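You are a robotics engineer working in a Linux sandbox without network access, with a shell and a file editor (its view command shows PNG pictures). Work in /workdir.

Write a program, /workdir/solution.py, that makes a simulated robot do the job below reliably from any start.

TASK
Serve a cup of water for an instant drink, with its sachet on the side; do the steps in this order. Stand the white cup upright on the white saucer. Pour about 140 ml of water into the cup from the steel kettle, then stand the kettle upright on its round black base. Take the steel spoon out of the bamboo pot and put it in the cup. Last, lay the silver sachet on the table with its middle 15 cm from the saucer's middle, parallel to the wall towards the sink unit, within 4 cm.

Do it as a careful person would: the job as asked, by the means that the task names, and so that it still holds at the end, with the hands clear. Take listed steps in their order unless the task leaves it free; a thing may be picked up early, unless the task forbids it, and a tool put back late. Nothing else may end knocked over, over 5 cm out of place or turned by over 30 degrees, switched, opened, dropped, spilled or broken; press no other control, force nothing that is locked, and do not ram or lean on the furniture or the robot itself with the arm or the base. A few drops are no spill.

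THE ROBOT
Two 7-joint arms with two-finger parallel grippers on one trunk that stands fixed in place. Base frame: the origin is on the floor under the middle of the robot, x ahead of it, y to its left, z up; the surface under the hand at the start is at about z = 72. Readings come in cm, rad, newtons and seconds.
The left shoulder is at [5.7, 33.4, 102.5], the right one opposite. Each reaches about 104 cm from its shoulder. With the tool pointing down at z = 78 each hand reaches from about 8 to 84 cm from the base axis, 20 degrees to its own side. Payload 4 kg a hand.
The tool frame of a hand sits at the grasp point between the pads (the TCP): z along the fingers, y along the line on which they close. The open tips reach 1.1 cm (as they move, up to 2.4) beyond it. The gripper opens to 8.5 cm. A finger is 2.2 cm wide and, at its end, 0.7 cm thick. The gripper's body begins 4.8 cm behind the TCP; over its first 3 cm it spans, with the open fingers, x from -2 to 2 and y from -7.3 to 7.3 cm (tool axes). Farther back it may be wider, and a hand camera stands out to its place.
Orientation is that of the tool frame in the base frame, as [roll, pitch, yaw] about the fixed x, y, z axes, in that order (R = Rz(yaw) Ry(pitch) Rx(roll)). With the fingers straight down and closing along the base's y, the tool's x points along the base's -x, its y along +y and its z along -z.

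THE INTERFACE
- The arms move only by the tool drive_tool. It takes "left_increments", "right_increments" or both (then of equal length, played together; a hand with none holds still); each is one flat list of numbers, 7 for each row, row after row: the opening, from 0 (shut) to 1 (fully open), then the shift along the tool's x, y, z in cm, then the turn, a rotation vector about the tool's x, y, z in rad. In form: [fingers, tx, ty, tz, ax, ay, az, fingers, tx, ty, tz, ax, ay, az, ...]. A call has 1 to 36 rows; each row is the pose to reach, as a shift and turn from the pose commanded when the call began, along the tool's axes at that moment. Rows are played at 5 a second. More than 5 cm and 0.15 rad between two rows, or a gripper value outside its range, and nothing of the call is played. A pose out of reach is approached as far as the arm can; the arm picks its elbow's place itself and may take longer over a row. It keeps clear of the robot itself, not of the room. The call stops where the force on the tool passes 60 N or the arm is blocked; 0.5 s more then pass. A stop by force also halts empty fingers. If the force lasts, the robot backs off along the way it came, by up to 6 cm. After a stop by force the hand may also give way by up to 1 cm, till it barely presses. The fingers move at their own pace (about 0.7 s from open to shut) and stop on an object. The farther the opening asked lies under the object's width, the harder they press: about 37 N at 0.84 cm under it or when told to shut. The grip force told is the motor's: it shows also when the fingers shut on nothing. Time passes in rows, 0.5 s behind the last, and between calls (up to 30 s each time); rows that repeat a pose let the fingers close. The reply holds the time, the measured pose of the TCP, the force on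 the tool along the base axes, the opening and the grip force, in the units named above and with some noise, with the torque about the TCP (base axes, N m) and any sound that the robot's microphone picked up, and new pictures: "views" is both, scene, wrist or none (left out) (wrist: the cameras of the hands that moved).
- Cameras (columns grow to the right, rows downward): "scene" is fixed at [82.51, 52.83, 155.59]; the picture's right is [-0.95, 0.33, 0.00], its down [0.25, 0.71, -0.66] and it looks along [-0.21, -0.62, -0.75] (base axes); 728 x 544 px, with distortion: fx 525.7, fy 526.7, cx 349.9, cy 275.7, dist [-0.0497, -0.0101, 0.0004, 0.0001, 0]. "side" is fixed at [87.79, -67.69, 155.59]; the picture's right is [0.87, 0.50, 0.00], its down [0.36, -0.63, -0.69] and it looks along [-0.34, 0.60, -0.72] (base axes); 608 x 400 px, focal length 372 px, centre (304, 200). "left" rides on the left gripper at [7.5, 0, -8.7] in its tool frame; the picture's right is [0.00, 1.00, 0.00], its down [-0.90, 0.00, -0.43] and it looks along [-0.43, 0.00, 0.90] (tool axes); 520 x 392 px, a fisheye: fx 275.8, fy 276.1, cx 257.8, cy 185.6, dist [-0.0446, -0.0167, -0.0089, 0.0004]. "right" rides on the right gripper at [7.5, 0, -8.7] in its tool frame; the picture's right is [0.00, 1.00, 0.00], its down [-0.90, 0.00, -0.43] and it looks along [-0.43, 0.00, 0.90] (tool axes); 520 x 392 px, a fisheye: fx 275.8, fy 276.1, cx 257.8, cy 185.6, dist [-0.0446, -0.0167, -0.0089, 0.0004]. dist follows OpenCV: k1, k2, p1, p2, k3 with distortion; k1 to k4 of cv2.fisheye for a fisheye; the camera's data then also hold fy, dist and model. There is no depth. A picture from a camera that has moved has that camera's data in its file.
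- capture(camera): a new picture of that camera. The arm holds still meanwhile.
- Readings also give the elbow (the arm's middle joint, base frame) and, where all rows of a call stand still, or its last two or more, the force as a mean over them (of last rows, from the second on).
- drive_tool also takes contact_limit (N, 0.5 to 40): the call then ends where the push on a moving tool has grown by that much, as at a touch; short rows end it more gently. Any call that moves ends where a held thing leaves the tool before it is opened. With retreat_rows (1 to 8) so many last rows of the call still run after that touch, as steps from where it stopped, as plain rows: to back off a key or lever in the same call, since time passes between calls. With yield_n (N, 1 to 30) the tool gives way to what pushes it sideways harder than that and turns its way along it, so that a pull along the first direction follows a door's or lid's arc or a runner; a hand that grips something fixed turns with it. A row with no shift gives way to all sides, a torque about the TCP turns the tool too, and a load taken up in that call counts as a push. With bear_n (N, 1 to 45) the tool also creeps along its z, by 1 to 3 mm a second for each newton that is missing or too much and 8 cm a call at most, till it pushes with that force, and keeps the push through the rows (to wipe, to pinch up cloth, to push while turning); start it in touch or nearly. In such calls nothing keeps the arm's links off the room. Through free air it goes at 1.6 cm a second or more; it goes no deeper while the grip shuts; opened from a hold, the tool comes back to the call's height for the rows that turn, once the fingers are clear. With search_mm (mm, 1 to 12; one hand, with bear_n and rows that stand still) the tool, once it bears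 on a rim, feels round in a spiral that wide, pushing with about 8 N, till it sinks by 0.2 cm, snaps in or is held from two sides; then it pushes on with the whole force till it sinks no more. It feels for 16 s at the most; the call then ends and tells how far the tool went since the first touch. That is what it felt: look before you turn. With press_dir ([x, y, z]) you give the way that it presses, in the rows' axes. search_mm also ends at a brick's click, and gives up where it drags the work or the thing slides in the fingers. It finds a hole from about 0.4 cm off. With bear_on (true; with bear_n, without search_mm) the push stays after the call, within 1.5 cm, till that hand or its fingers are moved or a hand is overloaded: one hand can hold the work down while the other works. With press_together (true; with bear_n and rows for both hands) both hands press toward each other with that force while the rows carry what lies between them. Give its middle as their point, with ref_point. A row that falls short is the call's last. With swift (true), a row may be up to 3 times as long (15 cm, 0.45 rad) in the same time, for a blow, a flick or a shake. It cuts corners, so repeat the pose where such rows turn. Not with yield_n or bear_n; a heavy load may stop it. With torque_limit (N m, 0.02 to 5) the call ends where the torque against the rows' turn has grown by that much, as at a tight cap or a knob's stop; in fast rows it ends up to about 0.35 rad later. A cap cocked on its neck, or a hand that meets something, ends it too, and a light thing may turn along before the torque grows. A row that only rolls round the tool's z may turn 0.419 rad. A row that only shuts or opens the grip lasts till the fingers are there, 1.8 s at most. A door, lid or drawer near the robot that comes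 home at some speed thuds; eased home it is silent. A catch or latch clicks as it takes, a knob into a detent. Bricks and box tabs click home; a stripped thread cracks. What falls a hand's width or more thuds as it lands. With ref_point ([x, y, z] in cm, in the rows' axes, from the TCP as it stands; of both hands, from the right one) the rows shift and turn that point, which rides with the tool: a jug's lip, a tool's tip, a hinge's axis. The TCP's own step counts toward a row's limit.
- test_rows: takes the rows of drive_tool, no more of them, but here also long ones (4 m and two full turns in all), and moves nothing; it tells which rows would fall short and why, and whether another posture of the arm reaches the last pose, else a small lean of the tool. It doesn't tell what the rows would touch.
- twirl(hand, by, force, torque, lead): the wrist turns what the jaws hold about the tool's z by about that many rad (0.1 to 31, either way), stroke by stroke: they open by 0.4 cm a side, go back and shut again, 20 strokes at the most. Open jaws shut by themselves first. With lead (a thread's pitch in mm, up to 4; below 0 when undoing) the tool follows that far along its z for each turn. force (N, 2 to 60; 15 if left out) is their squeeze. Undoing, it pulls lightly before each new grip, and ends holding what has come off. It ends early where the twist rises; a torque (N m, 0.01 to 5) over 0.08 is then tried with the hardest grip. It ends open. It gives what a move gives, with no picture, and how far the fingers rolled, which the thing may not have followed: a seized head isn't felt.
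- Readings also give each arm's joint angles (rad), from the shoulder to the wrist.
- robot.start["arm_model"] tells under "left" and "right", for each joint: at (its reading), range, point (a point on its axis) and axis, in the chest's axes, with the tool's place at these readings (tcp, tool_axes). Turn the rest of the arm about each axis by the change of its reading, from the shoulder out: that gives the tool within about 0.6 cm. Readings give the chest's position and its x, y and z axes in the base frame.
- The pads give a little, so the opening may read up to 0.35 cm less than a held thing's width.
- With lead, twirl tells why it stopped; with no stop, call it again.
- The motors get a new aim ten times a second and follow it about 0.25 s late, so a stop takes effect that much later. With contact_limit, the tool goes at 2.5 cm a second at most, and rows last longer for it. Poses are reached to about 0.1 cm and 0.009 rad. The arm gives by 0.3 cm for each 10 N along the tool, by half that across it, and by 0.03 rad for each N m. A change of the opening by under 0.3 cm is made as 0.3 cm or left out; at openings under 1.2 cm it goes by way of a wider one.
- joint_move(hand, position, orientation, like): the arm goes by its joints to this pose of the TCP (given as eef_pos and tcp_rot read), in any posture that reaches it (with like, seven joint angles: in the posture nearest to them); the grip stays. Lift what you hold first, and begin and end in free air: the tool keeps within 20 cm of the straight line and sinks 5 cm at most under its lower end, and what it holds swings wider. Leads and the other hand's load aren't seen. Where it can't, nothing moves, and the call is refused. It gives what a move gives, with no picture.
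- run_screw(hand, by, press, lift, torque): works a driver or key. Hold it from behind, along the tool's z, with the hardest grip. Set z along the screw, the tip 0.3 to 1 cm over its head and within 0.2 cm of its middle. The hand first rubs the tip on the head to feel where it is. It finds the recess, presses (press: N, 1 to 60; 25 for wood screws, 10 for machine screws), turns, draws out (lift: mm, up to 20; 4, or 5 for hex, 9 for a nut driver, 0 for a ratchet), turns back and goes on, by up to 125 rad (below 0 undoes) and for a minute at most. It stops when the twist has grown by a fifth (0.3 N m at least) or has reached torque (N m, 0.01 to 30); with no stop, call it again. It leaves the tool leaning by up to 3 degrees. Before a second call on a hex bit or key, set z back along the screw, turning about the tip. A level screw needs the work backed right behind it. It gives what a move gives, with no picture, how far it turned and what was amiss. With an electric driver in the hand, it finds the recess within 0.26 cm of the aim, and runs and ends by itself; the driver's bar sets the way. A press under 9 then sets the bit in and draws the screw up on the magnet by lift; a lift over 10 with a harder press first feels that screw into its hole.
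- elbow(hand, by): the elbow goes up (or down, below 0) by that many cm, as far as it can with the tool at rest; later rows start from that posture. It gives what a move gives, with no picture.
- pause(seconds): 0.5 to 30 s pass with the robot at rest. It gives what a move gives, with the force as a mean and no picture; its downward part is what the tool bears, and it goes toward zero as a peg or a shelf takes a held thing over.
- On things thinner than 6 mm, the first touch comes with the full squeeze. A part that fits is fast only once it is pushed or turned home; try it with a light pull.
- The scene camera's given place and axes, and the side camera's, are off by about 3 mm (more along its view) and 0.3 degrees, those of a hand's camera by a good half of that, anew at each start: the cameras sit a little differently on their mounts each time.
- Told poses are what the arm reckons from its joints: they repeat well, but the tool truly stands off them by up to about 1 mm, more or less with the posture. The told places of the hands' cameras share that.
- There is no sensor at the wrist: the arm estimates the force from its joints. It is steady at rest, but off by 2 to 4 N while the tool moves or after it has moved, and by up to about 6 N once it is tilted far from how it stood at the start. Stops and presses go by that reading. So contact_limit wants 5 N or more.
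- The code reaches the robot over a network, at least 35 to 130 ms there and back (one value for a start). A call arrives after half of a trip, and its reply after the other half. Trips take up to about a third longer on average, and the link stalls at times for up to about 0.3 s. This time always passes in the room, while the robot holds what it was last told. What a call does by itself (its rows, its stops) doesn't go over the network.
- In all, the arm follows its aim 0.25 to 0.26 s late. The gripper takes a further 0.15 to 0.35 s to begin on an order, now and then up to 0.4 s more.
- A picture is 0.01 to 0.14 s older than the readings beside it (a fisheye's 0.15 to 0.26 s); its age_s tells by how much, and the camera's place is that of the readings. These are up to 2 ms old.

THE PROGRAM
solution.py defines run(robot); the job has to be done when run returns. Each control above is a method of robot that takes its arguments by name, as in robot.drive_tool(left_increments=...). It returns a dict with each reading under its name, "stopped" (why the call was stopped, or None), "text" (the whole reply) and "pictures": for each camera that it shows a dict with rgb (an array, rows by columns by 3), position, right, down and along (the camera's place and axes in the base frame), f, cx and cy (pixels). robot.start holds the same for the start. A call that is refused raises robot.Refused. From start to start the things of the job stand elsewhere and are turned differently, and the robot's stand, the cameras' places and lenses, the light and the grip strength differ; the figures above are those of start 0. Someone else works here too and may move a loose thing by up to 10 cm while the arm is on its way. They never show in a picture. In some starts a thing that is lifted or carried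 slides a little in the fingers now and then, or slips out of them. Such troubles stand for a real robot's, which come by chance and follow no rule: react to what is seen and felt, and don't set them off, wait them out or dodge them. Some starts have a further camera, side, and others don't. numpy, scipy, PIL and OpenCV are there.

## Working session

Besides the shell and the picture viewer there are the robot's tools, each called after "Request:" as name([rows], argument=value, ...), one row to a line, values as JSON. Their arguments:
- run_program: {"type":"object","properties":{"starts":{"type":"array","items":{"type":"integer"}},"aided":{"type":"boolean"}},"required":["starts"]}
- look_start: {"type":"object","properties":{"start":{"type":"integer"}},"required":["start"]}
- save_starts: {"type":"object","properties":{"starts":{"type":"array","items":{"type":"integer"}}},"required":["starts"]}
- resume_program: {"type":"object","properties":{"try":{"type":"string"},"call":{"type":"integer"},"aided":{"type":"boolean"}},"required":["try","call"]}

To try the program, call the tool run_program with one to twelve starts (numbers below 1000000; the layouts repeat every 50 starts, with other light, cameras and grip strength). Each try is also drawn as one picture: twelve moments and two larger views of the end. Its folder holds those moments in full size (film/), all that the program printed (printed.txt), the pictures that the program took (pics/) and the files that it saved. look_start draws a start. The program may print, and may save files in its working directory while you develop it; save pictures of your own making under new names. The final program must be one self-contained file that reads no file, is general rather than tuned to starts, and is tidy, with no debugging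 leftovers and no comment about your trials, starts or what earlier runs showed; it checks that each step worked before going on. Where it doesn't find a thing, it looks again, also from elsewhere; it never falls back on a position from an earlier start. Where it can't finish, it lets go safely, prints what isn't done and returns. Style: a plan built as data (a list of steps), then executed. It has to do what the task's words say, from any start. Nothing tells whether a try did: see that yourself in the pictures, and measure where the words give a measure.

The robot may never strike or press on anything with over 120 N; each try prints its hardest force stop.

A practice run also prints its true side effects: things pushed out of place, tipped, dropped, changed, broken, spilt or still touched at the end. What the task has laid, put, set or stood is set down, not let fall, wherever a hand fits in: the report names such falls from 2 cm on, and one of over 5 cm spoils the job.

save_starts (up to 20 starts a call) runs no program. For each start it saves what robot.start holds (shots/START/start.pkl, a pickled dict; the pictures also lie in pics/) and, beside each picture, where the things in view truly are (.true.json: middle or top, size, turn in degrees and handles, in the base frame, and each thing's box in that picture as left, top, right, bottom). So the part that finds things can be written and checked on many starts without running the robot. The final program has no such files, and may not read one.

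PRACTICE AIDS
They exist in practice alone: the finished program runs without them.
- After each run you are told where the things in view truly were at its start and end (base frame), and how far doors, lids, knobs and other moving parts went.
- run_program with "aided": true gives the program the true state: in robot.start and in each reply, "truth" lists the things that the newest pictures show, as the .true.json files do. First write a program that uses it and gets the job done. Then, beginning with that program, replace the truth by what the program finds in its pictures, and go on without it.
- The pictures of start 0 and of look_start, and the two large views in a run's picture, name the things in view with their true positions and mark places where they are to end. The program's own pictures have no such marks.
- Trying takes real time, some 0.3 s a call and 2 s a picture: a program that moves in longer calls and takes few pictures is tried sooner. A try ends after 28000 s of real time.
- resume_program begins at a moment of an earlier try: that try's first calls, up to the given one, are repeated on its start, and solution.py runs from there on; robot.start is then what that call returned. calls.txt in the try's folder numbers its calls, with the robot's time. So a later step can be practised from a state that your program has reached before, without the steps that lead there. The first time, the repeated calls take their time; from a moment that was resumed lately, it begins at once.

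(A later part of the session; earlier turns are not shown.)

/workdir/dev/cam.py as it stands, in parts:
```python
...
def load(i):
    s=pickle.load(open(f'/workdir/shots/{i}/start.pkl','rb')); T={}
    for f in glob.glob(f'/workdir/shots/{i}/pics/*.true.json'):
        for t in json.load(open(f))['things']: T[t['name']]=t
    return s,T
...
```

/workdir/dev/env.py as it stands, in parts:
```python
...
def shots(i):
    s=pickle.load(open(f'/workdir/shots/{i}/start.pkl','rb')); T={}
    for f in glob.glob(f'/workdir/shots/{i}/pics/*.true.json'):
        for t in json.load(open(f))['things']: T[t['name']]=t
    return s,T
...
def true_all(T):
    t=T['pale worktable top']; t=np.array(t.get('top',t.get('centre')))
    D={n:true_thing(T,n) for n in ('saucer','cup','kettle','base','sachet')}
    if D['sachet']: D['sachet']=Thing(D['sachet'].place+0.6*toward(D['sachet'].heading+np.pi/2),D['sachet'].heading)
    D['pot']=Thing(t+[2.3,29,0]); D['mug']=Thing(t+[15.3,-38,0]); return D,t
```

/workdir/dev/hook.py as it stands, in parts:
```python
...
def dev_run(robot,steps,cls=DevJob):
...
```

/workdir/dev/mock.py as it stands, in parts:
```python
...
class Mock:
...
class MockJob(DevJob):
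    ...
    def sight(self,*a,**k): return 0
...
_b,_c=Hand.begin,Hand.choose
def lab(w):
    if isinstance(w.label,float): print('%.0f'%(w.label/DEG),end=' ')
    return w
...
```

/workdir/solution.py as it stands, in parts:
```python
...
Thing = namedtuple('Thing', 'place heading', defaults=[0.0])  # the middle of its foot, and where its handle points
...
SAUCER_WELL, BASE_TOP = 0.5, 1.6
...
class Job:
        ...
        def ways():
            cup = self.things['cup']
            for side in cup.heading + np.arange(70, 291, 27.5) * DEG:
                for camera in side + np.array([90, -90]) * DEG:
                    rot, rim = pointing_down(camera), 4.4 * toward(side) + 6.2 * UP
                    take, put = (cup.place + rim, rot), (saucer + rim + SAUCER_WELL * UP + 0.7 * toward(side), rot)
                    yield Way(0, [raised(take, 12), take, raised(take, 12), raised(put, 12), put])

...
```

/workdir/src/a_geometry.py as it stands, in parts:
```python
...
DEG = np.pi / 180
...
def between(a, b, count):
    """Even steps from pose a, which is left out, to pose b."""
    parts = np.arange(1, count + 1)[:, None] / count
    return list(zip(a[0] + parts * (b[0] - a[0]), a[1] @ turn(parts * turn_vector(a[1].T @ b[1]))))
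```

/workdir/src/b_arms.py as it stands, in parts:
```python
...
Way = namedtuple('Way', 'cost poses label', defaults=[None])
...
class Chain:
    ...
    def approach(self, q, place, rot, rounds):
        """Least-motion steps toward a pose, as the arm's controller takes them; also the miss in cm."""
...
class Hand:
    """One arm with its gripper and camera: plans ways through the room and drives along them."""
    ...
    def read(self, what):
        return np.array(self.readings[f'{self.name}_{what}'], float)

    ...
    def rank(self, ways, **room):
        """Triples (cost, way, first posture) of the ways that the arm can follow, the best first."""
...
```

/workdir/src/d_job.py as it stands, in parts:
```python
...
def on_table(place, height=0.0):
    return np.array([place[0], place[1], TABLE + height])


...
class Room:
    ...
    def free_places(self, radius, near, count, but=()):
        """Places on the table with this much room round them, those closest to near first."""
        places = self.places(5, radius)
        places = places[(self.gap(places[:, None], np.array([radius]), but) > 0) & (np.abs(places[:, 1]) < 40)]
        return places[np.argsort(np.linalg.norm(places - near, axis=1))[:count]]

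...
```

```bash
cd /workdir && cat dev/hook.py dev/mock.py dev/build.sh dev/mockall.sh dev/env.py dev/steps
```

```text
import pickle, time, traceback
LOG=[]
NAMES={'cup':'cup','saucer':'saucer','kettle':'electric kettle','base':'kettle base','sachet':'drink sachet','pot':'bamboo pot','spoon':'spoon'}
def truth(rep):
    t=rep.get('truth') or []
    if isinstance(t,dict): t=t['things']
    return {a['name']:a for a in t}
def true_thing(T,name):
    a=T.get(NAMES.get(name))
    if a is None: return None
    c=np.array(a.get('centre',a.get('top')),float); h=a['yaw']*DEG
    c=c-{'cup':1.35,'kettle':3.45}.get(name,0)*toward(h)
    c[2]=a['foot_top_z'][0] if name in('cup','kettle') else TABLE
    return Thing(c,h)
def true_kettle(t):
    K=t['electric kettle']
    pts=[(K['centre'],[3.45,0,10.9]),(K['handles'][0],[13.92,0,12.5])]
    if 'kettle lid' in t: pts+=[(t['kettle lid']['centre'],[-0.05,0,20.6]),(t['kettle lid']['pivot'],[6.3,0,20.6])]
    if 'kettle switch' in t: pts+=[(t['kettle switch']['centre'],[10.6,0,21.7])]
    if len(pts)<3: return None
    A=np.array([p[0] for p in pts],float); B=np.array([p[1] for p in pts],float)
    Rk=Rotation.align_vectors(A-A.mean(0),B-B.mean(0))[0].as_matrix()
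    return A.mean(0)-Rk@B.mean(0),Rk
_call=Hand.call
TAG=['']; QUIET=True
def call(self,control,**kw):
    rep=_call(self,control,**kw)
    if control=='capture' and 'pictures' in rep:
        pic=rep['pictures'][kw['camera']]
        LOG.append(dict(tag=TAG[0],cam=kw['camera'],pic=pic,truth=truth(rep),state={k:v for k,v in self.readings.items() if k not in('pictures','arm_model','truth','text')}))
    if 'text' in rep:
        r=self.readings; n=self.name
        open('trace.txt','a').write('%.1f %s %s %s p%s F%s M%s g%.2f/%.0f %s\n'%(r['clock'],TAG[0],n[0],control[:5],r[n+'_eef_pos'],r[n+'_force'],r[n+'_moment'],r[n+'_opening'],r[n+'_gripper_force'],rep['text'].split('chest axes')[-1].split(']]')[-1].replace('\n',' | ')[:300]))
    if rep.get('stopped') and not QUIET: print('   stop',self.name,TAG[0],rep['stopped'][:90])
    return rep
Hand.call=call
def true_sight(T,name):
    if name=='sachet' and 'drink sachet' in T:
        a=true_thing(T,name); return Thing(a.place+0.6*toward(a.heading+np.pi/2),a.heading)
    if name=='spoon' and name in T: return Thing(on_table(T[name]['centre']),T[name]['yaw']*DEG)
    if name=='leaning spoon' and 'spoon' in T: return Thing(on_table(T['spoon']['centre'])-1.7*toward(T['spoon']['yaw']*DEG),T['spoon']['yaw']*DEG)
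    return true_thing(T,name)
class DevJob(Job):
    verbose=True
    def sight(self,picture,name,*a,**k):
        global search
        _s=search; got=[]
        def spy(*x): got.append(_s(*x)); return got[-1]
        search=spy
        try: r=Job.sight(self,picture,name,*a,**k)
        finally: search=_s
        LOG[-1]['tag']=name; LOG[-1]['things']=dict(self.things); t=true_sight(LOG[-1]['truth'],name); b,sc=got[0]
        e=(apart(b.place,t.place),abs(wrap(2*(b.heading-t.heading)))/2/DEG*(name not in ROUND)) if t else (-1,0)
        if sc<0.7 or e[0]>0.6 or e[1]>4 or r>1.5: print('  see#%d %s off %.1f sc %.2f err %.1f %.0f'%(len(LOG)-1,name,r,sc,*e))
        return r
    def note(self,tag,shoot=True,hand=None):
        if not self.verbose: return
        h=hand or (self.left if tag=='cup' else self.right); TAG[0]=tag
        if shoot: h.call('capture',camera=h.name)
        LOG[-1]['tag']=tag; LOG[-1]['things']=dict(self.things); T=LOG[-1]['truth']
        if hand or tag=='cup':
            a=T.get({'cup':'cup','sachet':'drink sachet'}.get(tag,'spoon'))
            if a: print('  %s in tool %s tilt %d z %s g%.2f/%.0f'%(tag,compose(inverse(h.pose),(np.array(a['centre'])-1.35*(tag=='cup')*toward(a['yaw']*DEG),np.eye(3)))[0].round(1),a['tilt'],a['foot_top_z'],h.opening,h.read('gripper_force')))
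            return
        k=true_kettle(T) if 'electric kettle' in T else None
        if ':' in tag and tag[-2:]==':0' or k is None or tag=='beside': return
        if ':' in tag: print(tag+'/%.1f'%(np.arccos(k[1][2,2])/DEG),end=' '); return
        want=compose(h.aim,inverse(self.hold)); e=turn_vector(want[1].T@k[1])/DEG
        tilt=np.arccos(k[1][2,2])/DEG; d=compose(k,(SPOUT,np.eye(3)))[0]-compose(want,(SPOUT,np.eye(3)))[0]
        print('  %s tilt %.1f r%.0f t%.1f y%.0f sp %s g%.1f/%.0f Fz%.0f'%(tag,tilt,e[0],-e[1],e[2],d.round(1),h.opening,h.read('gripper_force'),h.read('force')[2]))
    def dump(self):
        hand=self.use(self.left); cup=self.things['cup']; ways=[]
        for side in cup.heading + np.arange(70, 291, 27.5) * DEG:
            for flip in (0,1):
                take=compose(pose_of(Thing(cup.place, side + np.pi / 2)), pinch([0, -4.45, 6], 0, flip, 0.7, 2.1))
                for sg in (1,-1):
                    ways.append(Way(0,[raised(take,12),take,raised(take,18),(take[0]+18*UP,turn(sg*115*DEG*toward(side+np.pi/2))@take[1])]))
        w=hand.begin(ways,near=['cup','saucer'],opening=3.5).poses
        hand.follow([w[1]],1.5,opening=3.5); hand.grip(0); hand.follow(w[2:],1.5,0.06); hand.wait(3)
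def dev_run(robot,steps,cls=DevJob):
    job=cls(robot); ok=True
    try:
        for s in steps:
            TAG[0]=s; r=getattr(job,s)()
            if r is not None and not r: print(s,r)
    except Trouble as e: print('TROUBLE in',s,e); ok=False
    except Exception: traceback.print_exc(file=__import__('sys').stdout); ok=False
    if LOG: pickle.dump(LOG,open('log.pkl','wb'))
    return job,ok
"""kinematic offline test: python3 dev/mock.py 'range(50)' step step ..."""
import sys,glob,json,pickle,time
src=''.join(open(f).read() for f in sorted(glob.glob('/workdir/src/[a-d]*.py')))+open('/workdir/dev/hook.py').read()
exec(compile(src,'all','exec'))
np.set_printoptions(precision=2,suppress=True,linewidth=200)
class Mock:
    class Refused(Exception): pass
    def __init__(s,i):
        s.start=pickle.load(open(f'/workdir/shots/{i}/start.pkl','rb')); T={}
        for f in glob.glob(f'/workdir/shots/{i}/pics/*.true.json'):
            for t in json.load(open(f))['things']: T[t['name']]=t
        s.start['truth']=list(T.values()); s.t=0; s.ch={}; s.q={}; s.cmd={}; s.g={}; s.jm=0
        for h in ('left','right'):
            c=s.ch[h]=Chain(s.start,h); c.low,c.high=np.array(s.start['arm_model'][h]['range']).T; s.q[h]=np.array(s.start[h+'_joint angles']); s.cmd[h]=s.fk(h); s.g[h]=8.5
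    def fk(s,h): return tuple(a[0] for a in s.ch[h].forward(s.q[h][None])[:2])
    def rep(s):
        r={'stopped':None,'clock':s.t}
        for h in ('left','right'):
            p,R=s.fk(h); r.update({h+'_eef_pos':p,h+'_tcp_rot':Rotation.from_matrix(R).as_euler('xyz'),h+'_joint angles':s.q[h],h+'_opening':s.g[h]})
        return r
    def drive_tool(s,**kw):
        for h in ('left','right'):
            if h+'_increments' in kw:
                rows=np.reshape(kw[h+'_increments'],(-1,7)); assert len(rows)<=36; last=s.cmd[h]
                for r in rows:
                    pose=compose(s.cmd[h],(r[1:4],turn(r[4:]))); assert steps_between(last,pose,5,0.15)==1; last=pose
                    s.q[h]=s.ch[h].approach(s.q[h][None],*pose,4)[0][0]; s.g[h]=max(0.7,r[0]*8.5)
                s.cmd[h]=last; s.t+=0.5+0.2*len(rows)
        return s.rep()
    def joint_move(s,hand,position,orientation,like):
        d=0.7+np.abs(s.q[hand]-like).max()/0.35; s.t+=d; s.jm+=d; s.q[hand]=np.array(like); s.cmd[hand]=s.fk(hand); return s.rep()
    def pause(s,seconds): s.t+=seconds; return s.rep()
Hand.look=lambda s:None
Hand.squeeze=lambda s,o,*a:s.grip(o)
class MockJob(DevJob):
    def survey(self):
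        T=truth(self.left.robot.start); t=T['pale worktable top']; t=np.array(t.get('top',t.get('centre')))
        self.overview([46.0,22.0,122.0])
        for n in ('cup','saucer','kettle','base','sachet','leaning spoon'): self.things[n]=true_sight(T,n)
        self.things['pot']=Thing(t+[2.3,29,0]); self.things['mug']=Thing(t+[15.3,-38,0]); self.things['leaning spoon']=Thing(t+[2.3,29,0],142*DEG)
        self.room.wall=t[0]+36.75; self.room.edge=t[0]-36.75
        self.measure(self.right,'kettle'); self.room.floor=TABLE; self.measure(self.use(self.left),'pot')
    def sight(self,*a,**k): return 0
    def find_rim(self,p): return True
cnt=[0]
def water_in(*a):
    cnt[0]+=1; return max(0,(cnt[0]-12)*4)+0.0 if cnt[0]<17 else 140
DevJob.verbose=False
_b,_c=Hand.begin,Hand.choose
def lab(w):
    if isinstance(w.label,float): print('%.0f'%(w.label/DEG),end=' ')
    return w
Hand.begin=lambda s,*a,**k:lab(_b(s,*a,**k)); Hand.choose=lambda s,*a,**k:lab(_c(s,*a,**k))
if __name__=='__main__':
    bad=[]
    for i in eval(sys.argv[1]):
        cnt[0]=0; m=Mock(i); t=time.time(); print(i,end=': ')
        job,ok=dev_run(m,sys.argv[2:],MockJob); print('sim %.0f (jm %.0f) cpu %.0f'%(m.t,m.jm,time.time()-t),'kettle %.0f'%(job.things['kettle'].heading/DEG) if 'kettle' in job.things else '',flush=True)
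        if not ok: bad.append(i)
    print('bad',bad)
#!/bin/bash
# dev/build.sh step step ...  -> aided development build
cd /workdir; cat src/[a-d]*.py dev/hook.py > solution.py
echo "np.set_printoptions(precision=2,suppress=True,linewidth=200)
def run(robot):
    dev_run(robot,'$*'.split())" >> solution.py
#!/bin/bash
cd /workdir; export OMP_NUM_THREADS=1
(python3 dev/mock.py 'range(25)' $* > /tmp/a.txt 2>&1 & python3 dev/mock.py 'range(25,50)' $* > /tmp/b.txt 2>&1; wait); cat /tmp/a.txt /tmp/b.txt > /tmp/mock.txt; grep -A1 TROUBLE /tmp/mock.txt | grep -v '^--' | cut -c1-130 | head -${N:-20}; grep -E '^bad|Error' /tmp/mock.txt; grep -o 'sim [0-9]*' /tmp/mock.txt | awk '{s+=$2; if($2>m)m=$2} END{print "mean sim",s/NR,"max",m}'
import sys,glob,json,pickle,time
src=''.join(open(f).read() for f in sorted(glob.glob('/workdir/src/[a-d]*.py')))+open('/workdir/dev/hook.py').read()
exec(compile(src,'all','exec'))
np.set_printoptions(precision=2,suppress=True,linewidth=200)
def logs(run): return pickle.load(open(glob.glob(f'/workdir/runs/{run}*')[0]+'/log.pkl','rb'))
def shots(i):
    s=pickle.load(open(f'/workdir/shots/{i}/start.pkl','rb')); T={}
    for f in glob.glob(f'/workdir/shots/{i}/pics/*.true.json'):
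        for t in json.load(open(f))['things']: T[t['name']]=t
    return s,T
def tile(ims,out,cols,tags=None,size=None):
    r=[]
    for i,im in enumerate(ims):
        im=np.clip(np.nan_to_num(im),0,255).astype(np.uint8)
        im=np.ascontiguousarray(im[:,:,::-1] if im.ndim==3 else np.dstack([im]*3))
        if size: im=cv2.resize(im,size,interpolation=cv2.INTER_AREA if size[0]<im.shape[1] else cv2.INTER_CUBIC)
        if tags: cv2.putText(im,str(tags[i]),(3,13),0,0.45,(0,255,255),1)
        r.append(im)
    while len(r)%cols: r.append(r[0]*0)
    cv2.imwrite(out,np.vstack([np.hstack(r[i:i+cols]) for i in range(0,len(r),cols)]))
def pic_of(l):
    st=l['state']; h=l['cam']
    return Picture(l['pic'],(np.array(st[h+'_eef_pos']),Rotation.from_euler('xyz',st[h+'_tcp_rot']).as_matrix()),st[h+'_opening'])
def start_pics(s): return [pic_of(dict(state=s,cam=h,pic=s['pictures'][h])) for h in ('left','right')]
def true_all(T):
    t=T['pale worktable top']; t=np.array(t.get('top',t.get('centre')))
    D={n:true_thing(T,n) for n in ('saucer','cup','kettle','base','sachet')}
    if D['sachet']: D['sachet']=Thing(D['sachet'].place+0.6*toward(D['sachet'].heading+np.pi/2),D['sachet'].heading)
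    D['pot']=Thing(t+[2.3,29,0]); D['mug']=Thing(t+[15.3,-38,0]); return D,t
survey clear_base cup_to_saucer cup_is_on_saucer turn_kettle pour kettle_to_base kettle_is_on_base spoon_from_pot spoon_to_cup spoon_is_in_cup sachet_to_place sachet_is_in_place
```

View /workdir/start0/pics/000_scene.png

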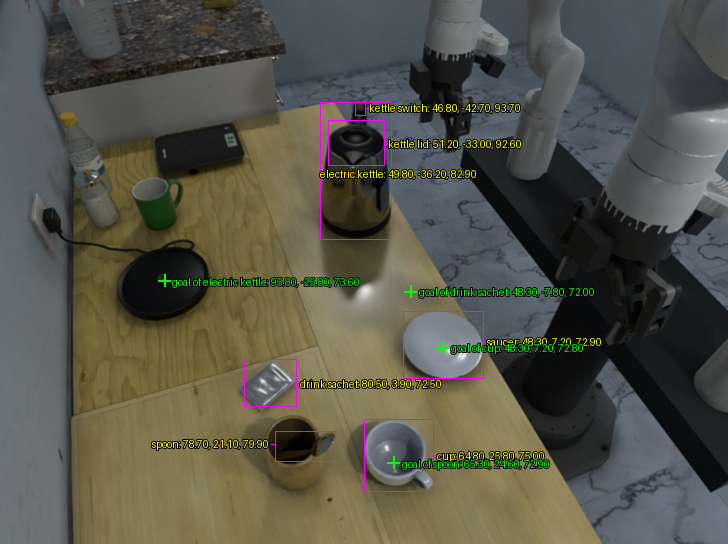

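```bash
cd /workdir && cat > /tmp/l.py <<'E'
exec(open('/workdir/dev/env.py').read())
for i in range(50):
    s,T=shots(i); D,t=true_all(T)
    f=lambda n:'%s(%3.0f,%3.0f,%4.0f)'%(n[:3],*D[n].place[:2],D[n].heading/DEG) if D[n] else n[:3]+'?'
    print(i,'wall %.0f'%(t[0]+36.75),' '.join(f(n) for n in ('saucer','cup','kettle','base','sachet','pot')))
E
python3 /tmp/l.py
```

```text
0 wall 114 sau( 48,  7, -90) cup( 65, 25, 114) ket( 51,-33,-114) bas( 96,-26, 162) sac( 81,  4, -63) pot( 80, 20,   0)
1 wall 109 sau( 43, -8, -90) cup( 53, 38,   6) ket( 44,-39, -30) bas( 91,-22,-114) sac( 64,  1, -41) pot( 75, 15,   0)
2 wall 104 sau( 36, -3, -90) cup( 46, 48, 159) ket( 41,-30,  54) bas( 89,-32,  -1) sac( 70,-17, -82) pot( 70, 20,   0)
3 wall 109 sau( 64,  1, -90) cup( 42, 25,-113) ket( 56,-29,-133) bas( 93,-20, 103) sac( 70,-22, 100) pot( 75, 20,   0)
4 wall 109 sau( 52,  3, -90) cup( 47, 33,  92) ket( 53,-36,  53) bas( 94,-37,  -9) sac( 94, -0, 166) pot( 75, 15,   0)
5 wall 109 sau( 56,  6, -90) cup( 54, 44,  52) ket( 44,-30,  64) bas( 82,-27, 168) sac( 92,  8,-140) pot( 75, 20,   0)
6 wall 104 sau( 41, 10, -90) cup( 48, 44,-135) ket( 41,-27, -43) bas( 92,-18,  87) sac( 70, -8,  85) pot( 70, 25,   0)
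7 wall 94 sau( 31,  1, -90) cup( 34, 20,  70) ket( 38,-29,  44) bas( 77,-29,-156) sac( 89,-10,-140) pot( 60, 15,   0)
8 wall 109 sau( 59,  4, -90) cup( 42, 13,  36) ket( 57,-40,  10) bas( 93,-30,  62) sac( 67, 15, -99) pot( 75, 20,   0)
9 wall 114 sau( 48,-11, -90) cup( 50, 35, -67) ket( 54,-33, -34) bas( 98,-29,  50) sac( 65, 17,  65) pot( 80, 15,   0)
10 wall 114 sau( 56, -6, -90) cup( 74, 37, 161) ket( 60,-41,  59) bas( 99,-37,  47) sac( 92, -9, 135) pot( 80, 15,   0)
11 wall 105 sau( 56, -2, -90) cup( 39,  1, 112) ket( 54,-27, 159) bas( 88,-38,  56) sac( 68, -5, 149) pot( 70, 15,   0)
12 wall 109 sau( 52, -2, -90) cup( 46, 19, -75) ket( 48,-25, 173) bas( 98,-20,-119) sac( 81,-14,-149) pot( 75, 15,   0)
13 wall 99 sau( 59, -4, -90) cup( 38, 27,  95) ket( 52,-27,-170) bas( 80,-36, -61) sac( 82, -9, 160) pot( 65, 10,   0)
14 wall 109 sau( 48,  3, -90) cup( 41, 24,  30) ket( 46,-27, 101) bas( 94,-32,  36) sac( 98,  9, -97) pot( 75, 20,   0)
15 wall 104 sau( 51, 11, -90) cup( 39, 30,-128) ket( 42,-17,   9) bas( 89,-32,  47) sac( 85, 13,  16) pot( 70, 20,   0)
16 wall 109 sau( 65, -3, -90) cup( 44, 13,  82) ket( 43,-33, -15) bas(100,-13, -18) sac( 82, -3,-108) pot( 75, 20,   0)
17 wall 109 sau( 64,  3, -90) cup( 41, 12,  39) ket( 61,-37,-100) bas( 89,-18, -74) sac( 85,  4, 122) pot( 75, 20,   0)
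18 wall 104 sau( 55,  2, -90) cup( 66, 43, 178) ket( 56,-34,-158) bas( 95,-18,  65) sac( 69,-10,  15) pot( 70, 20,   0)
19 wall 109 sau( 58, 17, -90) cup( 62, 36,  -9) ket( 61,-34,-169) bas( 91,-30,-138) sac( 97,-11,-142) pot( 75, 15,   0)
20 wall 114 sau( 47, 14, -90) cup( 51, 44, -83) ket( 69,-13, -93) bas( 99,-32,  28) sac( 99, -1,-130) pot( 80, 20,   0)
21 wall 109 sau( 54, 18, -90) cup( 66, 43, 134) ket( 52,-35, 132) bas( 97,-16,  52) sac( 93,  6, 176) pot( 75, 25,   0)
22 wall 94 sau( 36, -0, -90) cup( 35, 26, 149) ket( 40,-31,-149) bas( 85,-21,-172) sac( 84, -5,-162) pot( 60, 15,   0)
23 wall 110 sau( 69,  5, -90) cup( 60, 31, 128) ket( 45, -1,  53) bas( 93,-30,  77) sac( 93, 12,  99) pot( 75, 20,   0)
24 wall 109 sau( 48, -3, -90) cup( 60, 39, 128) ket( 50,-33,  47) bas( 81,-26,-145) sac( 88, -0,  36) pot( 75, 20,   0)
25 wall 109 sau( 45, 10, -90) cup( 44, 38,-165) ket( 54,-24, -14) bas( 92,-12, 121) sac( 84, 28,  18) pot( 75, 25,   0)
26 wall 110 sau( 54, -4, -90) cup( 43, 36,  19) ket( 53,-39,-106) bas( 96,-24,-132) sac( 93, -9, 155) pot( 75, 15,   0)
27 wall 109 sau( 52,  7, -90) cup( 68, 33, -12) ket( 51,-17,-164) bas( 90,-22, 168) sac( 82,  8,   4) pot( 75, 20,   0)
28 wall 109 sau( 66,  5, -90) cup( 53, 48, 137) ket( 49,-40,  59) bas( 90,-24,  21) sac( 84,  6,-146) pot( 75, 20,   0)
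29 wall 104 sau( 51,  6, -90) cup( 48, 40,  77) ket( 54,-18, 166) bas( 84,-14, 140) sac( 82, 18, -98) pot( 70, 25,   0)
30 wall 109 sau( 59, 13, -90) cup( 42, 11,  30) ket( 48,-19,  -8) bas( 82,-32, -67) sac( 87,-11,  29) pot( 75, 15,   0)
31 wall 104 sau( 63,  4, -90) cup( 48, 16, 168) ket( 55,-28, 121) bas( 89,-32,  -2) sac( 89,  6, 113) pot( 70, 20,   0)
32 wall 109 sau( 62,  5, -90) cup( 55, 29,  49) ket( 48,-23, 131) bas( 94,-30, 110) sac( 89, 23, -98) pot( 75, 20,   0)
33 wall 109 sau( 52,  8, -90) cup( 65, 37,  27) ket( 53,-32,-150) bas( 99,-17, 179) sac( 72,  3,-167) pot( 75, 20,   0)
34 wall 109 sau( 53,  4, -90) cup( 48, 21, -85) ket( 48,-33,  57) bas( 98,-22, 179) sac( 81,-17, 138) pot( 75, 15,   0)
35 wall 109 sau( 55, 19, -90) cup( 57, 42,  87) ket( 48,-34,  50) bas( 96,-17,-118) sac( 74, -3, -12) pot( 75, 20,   0)
36 wall 109 sau( 64,  6, -90) cup( 61, 39, 113) ket( 54,-32, 173) bas( 87,-23,-166) sac( 87, 11,  81) pot( 75, 20,   0)
37 wall 109 sau( 53,  8, -90) cup( 44, 32, -83) ket( 42,-22,   9) bas( 94,-32, -51) sac( 69,-17, -73) pot( 75, 20,   0)
38 wall 109 sau( 52,  6, -90) cup( 63, 35,  23) ket( 50,-31, 128) bas(101,-23,  -6) sac( 87,  1, -60) pot( 75, 20,   0)
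39 wall 94 sau( 44, -4, -90) cup( 40, 23,-148) ket( 43,-34,  92) bas( 79,-37,   8) sac( 59,-17, -33) pot( 60, 15,   0)
40 wall 109 sau( 51,  6, -90) cup( 62, 39, 166) ket( 51,-16, -59) bas( 88,-25, -17) sac( 92,-15, 173) pot( 75, 20,   0)
41 wall 109 sau( 58, -4, -90) cup( 52, 23, 109) ket( 45,-27, -40) bas( 94,-37, -18) sac( 86,-20,  32) pot( 75, 15,   0)
42 wall 109 sau( 59,  8, -90) cup( 44,  9, 142) ket( 58,-33,-117) bas( 87,-14, -67) sac( 85,  8, -95) pot( 75, 25,   0)
43 wall 104 sau( 38, 21, -90) cup( 37, 44,  27) ket( 42,-35, 122) bas( 87,-12, -92) sac( 69,-16,-124) pot( 70, 20,   0)
44 wall 109 sau( 46,  6, -90) cup( 58, 40,  35) ket( 61,-36,-139) bas( 98,-13, 119) sac( 86, 13, -47) pot( 75, 20,   0)
45 wall 109 sau( 42,  4, -90) cup( 46, 23, -62) ket( 55,-22, -46) bas( 94,-16, 113) sac( 76,  3, -37) pot( 75, 20,   0)
46 wall 109 sau( 43,  3, -90) cup( 67, 38, -62) ket( 42,-20,  -3) bas( 93,-35,  82) sac( 64,-12,  76) pot( 75, 15,   0)
47 wall 104 sau( 44,  3, -90) cup( 36, 30, -12) ket( 53,-34, -42) bas( 89,-37,  32) sac( 96,  4,-139) pot( 70, 15,   0)
48 wall 109 sau( 51,  9, -90) cup( 46, 27,  13) ket( 53,-37,-127) bas( 80,-24,-154) sac( 88, -7, 151) pot( 75, 20,   0)
49 wall 104 sau( 59, -3, -90) cup( 39, 17,  38) ket( 50,-42, -61) bas( 91,-23, 179) sac( 92, 13, -86) pot( 70, 15,   0)
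```

```bash
cd /workdir && python3 - <<'E'
s=open('dev/mock.py').read()
s=s.replace("    def sight(self,*a,**k): return 0\n","""    def sight(self,*a,**k): return 0
    def skip(self):
        t=self.things; t['cup']=Thing(on_table(t['saucer'].place,SAUCER_WELL),t['cup'].heading); t['kettle']=Thing(on_table(t['base'].place,BASE_TOP),170*DEG)
""")
s=s.replace("Hand.begin=lambda s,*a,**k:lab(_b(s,*a,**k));","""def diag(s,ways,**room):
    n=len(ways); ways=[w for w in ways if np.isfinite(w.cost)]; print('\\n  DIAG',s.name,'ways',n,'finite',len(ways),end=' ')
    if not ways: return
    print('ranked',len(s.rank(ways,**room)),end=' ')
    c=s.clearance; s.clearance=lambda q,**k:np.full(len(q),5.0); r=s.rank(ways,**room); s.clearance=c
    print('reachable',len(r),end=' ')
    best=None
    for _,w,q in r[:60]:
        g=[]; q=q[None]
        for a,b in zip(w.poses[:1]+w.poses,w.poses):
            m=9
            for p in between(a,b,4): q=s.chain.approach(q,*p,5)[0]; m=min(m,c(q,**room)[0])
            g.append(m)
        if best is None or min(g)>min(best): best=g
    print(np.array(best))
def _begin(s,ways,**k):
    try: return lab(_b(s,ways,**k))
    except Trouble: diag(s,ways,**k); raise
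Hand.begin=_begin;""")
open('dev/mock.py','w').write(s)
E
export OMP_NUM_THREADS=1; timeout 500 python3 dev/mock.py '[5,6,8,9,7,22,4,13,20]' survey skip spoon_from_pot spoon_to_cup sachet_to_place 2>&1 | cut -c1-200
```

```text
5: 
  DIAG left ways 40 finite 40 ranked 0 reachable 0 None
TROUBLE in spoon_to_cup the left arm finds no clear way
sim 88 (jm 44) cpu 2 kettle 170
6: 
  DIAG left ways 40 finite 40 ranked 0 reachable 0 None
TROUBLE in spoon_to_cup the left arm finds no clear way
sim 80 (jm 36) cpu 2 kettle 170
8: 
  DIAG left ways 40 finite 40 ranked 0 reachable 0 None
TROUBLE in spoon_to_cup the left arm finds no clear way
sim 84 (jm 33) cpu 2 kettle 170
9: 
  DIAG left ways 40 finite 40 ranked 0 reachable 0 None
TROUBLE in spoon_to_cup the left arm finds no clear way
sim 83 (jm 32) cpu 2 kettle 170
7: 
  DIAG left ways 80 finite 80 ranked 0 reachable 0 None
TROUBLE in spoon_from_pot the left arm finds no clear way
sim 43 (jm 22) cpu 2 kettle 170
22: 
  DIAG left ways 80 finite 80 ranked 0 reachable 0 None
TROUBLE in spoon_from_pot the left arm finds no clear way
sim 45 (jm 25) cpu 2 kettle 170
4: 227 
  DIAG right ways 70 finite 70 ranked 0 reachable 0 None
TROUBLE in sachet_to_place the right arm finds no clear way
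sim 119 (jm 44) cpu 4 kettle 170
13: 290 
  DIAG right ways 70 finite 70 ranked 0 reachable 53 [ 3.74 -2.16  0.44  6.08 -0.63 -0.63]
TROUBLE in sachet_to_place the right arm finds no clear way
sim 124 (jm 49) cpu 6 kettle 170
20: 
  DIAG left ways 40 finite 40 ranked 0 reachable 0 None
TROUBLE in spoon_to_cup the left arm finds no clear way
sim 83 (jm 41) cpu 2 kettle 170
bad [5, 6, 8, 9, 7, 22, 4, 13, 20]
```

```bash
cd /workdir && python3 - <<'E'
s=open('dev/mock.py').read()
s=s.replace("    best=None\n","""    best=None
    if not r:
        for k in range(len(ways[0].poses)):
            s.clearance=lambda q,**k:np.full(len(q),5.0); print(len(s.rank([Way(0,[w.poses[k],w.poses[k]]) for w in ways],**room)),ways[0].poses[k][0].round(),end=' '); s.clearance=c
""")
open('dev/mock.py','w').write(s)
E
export OMP_NUM_THREADS=1; timeout 500 python3 dev/mock.py '[5,6,7,22,4]' survey skip spoon_from_pot spoon_to_cup sachet_to_place 2>&1 | cut -c1-250; python3 - <<'E'
import pickle,numpy as np
s=pickle.load(open('/workdir/shots/0/start.pkl','rb')); print(np.round(s['arm_model']['left']['range'],2))
E
```

```text
5: 
  DIAG left ways 40 finite 40 ranked 0 reachable 0 0 [93. 32. 87.] 0 [93. 32. 75.] 0 [93. 32. 89.] 209 [56. 12. 92.] 206 [56. 12. 83.] None
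TROUBLE in spoon_to_cup the left arm finds no clear way
sim 88 (jm 44) cpu 2 kettle 170
6: 
  DIAG left ways 40 finite 40 ranked 0 reachable 0 0 [93. 32. 87.] 0 [93. 32. 75.] 0 [93. 32. 89.] 213 [41.  4. 92.] 218 [41.  4. 83.] None
TROUBLE in spoon_to_cup the left arm finds no clear way
sim 80 (jm 36) cpu 2 kettle 170
7: 
  DIAG left ways 80 finite 80 ranked 0 reachable 0 37 [48. 25. 84.] 175 [55. 19. 85.] 377 [55. 19. 97.] 366 [47. 30. 94.] 305 [47. 30. 74.] None
TROUBLE in spoon_from_pot the left arm finds no clear way
sim 43 (jm 22) cpu 2 kettle 170
22: 
  DIAG left ways 80 finite 80 ranked 0 reachable 0 37 [48. 25. 84.] 176 [55. 19. 85.] 377 [55. 19. 97.] 356 [47. 30. 94.] 293 [47. 30. 74.] None
TROUBLE in spoon_from_pot the left arm finds no clear way
sim 45 (jm 25) cpu 2 kettle 170
4: 227 
  DIAG right ways 70 finite 70 ranked 0 reachable 0 0 [94. -0. 84.] 0 [94. -0. 74.] 0 [94. -0. 79.] 331 [ 52. -12.  79.] 317 [ 52. -12.  74.] 303 [ 52. -12.  84.] None
TROUBLE in sachet_to_place the right arm finds no clear way
sim 119 (jm 44) cpu 4 kettle 170
bad [5, 6, 7, 22, 4]
[[-3.05  3.05]
 [-2.2   2.2 ]
 [-3.05  3.05]
 [ 0.03  2.53]
 [-3.05  3.05]
 [-2.04  2.04]
 [-3.05  3.05]]
```

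```bash
cd /workdir && export OMP_NUM_THREADS=1; cat > /tmp/t.py <<'E'
import sys; sys.argv=['x']; exec(open('/workdir/dev/mock.py').read().split("if __name__")[0])
m=Mock(5); job,ok=dev_run(m,['survey','skip'],MockJob); print(job.things, job.room.edge, job.room.wall)
print(job.room.free_places(14, job.things['pot'].place+[-22,14,0],5))
E
python3 /tmp/t.py
```

```text
{'cup': Thing(place=array([56.5,  5.5, 72.5]), heading=0.9075712110370514), 'saucer': Thing(place=array([56.5,  5.5, 72. ]), heading=-1.5707963267948966), 'kettle': Thing(place=array([ 82.4, -27. ,  73.6]), heading=2.9670597283903604), 'base': Thing(place=array([ 82.4, -27. ,  72. ]), heading=2.9321531433504737), 'sachet': Thing(place=array([91.99,  7.54, 72.  ]), heading=-2.443460952792061), 'leaning spoon': Thing(place=array([75., 20., 72.]), heading=2.478367537831948), 'pot': Thing(place=array([75., 20., 72.]), heading=0.0), 'mug': Thing(place=array([ 88., -47.,  72.]), heading=0.0)} 35.95 109.45
[[54.95 35.   72.  ]
 [49.95 35.   72.  ]
 [54.95 30.   72.  ]
 [49.95 30.   72.  ]
 [89.95 35.   72.  ]]
```

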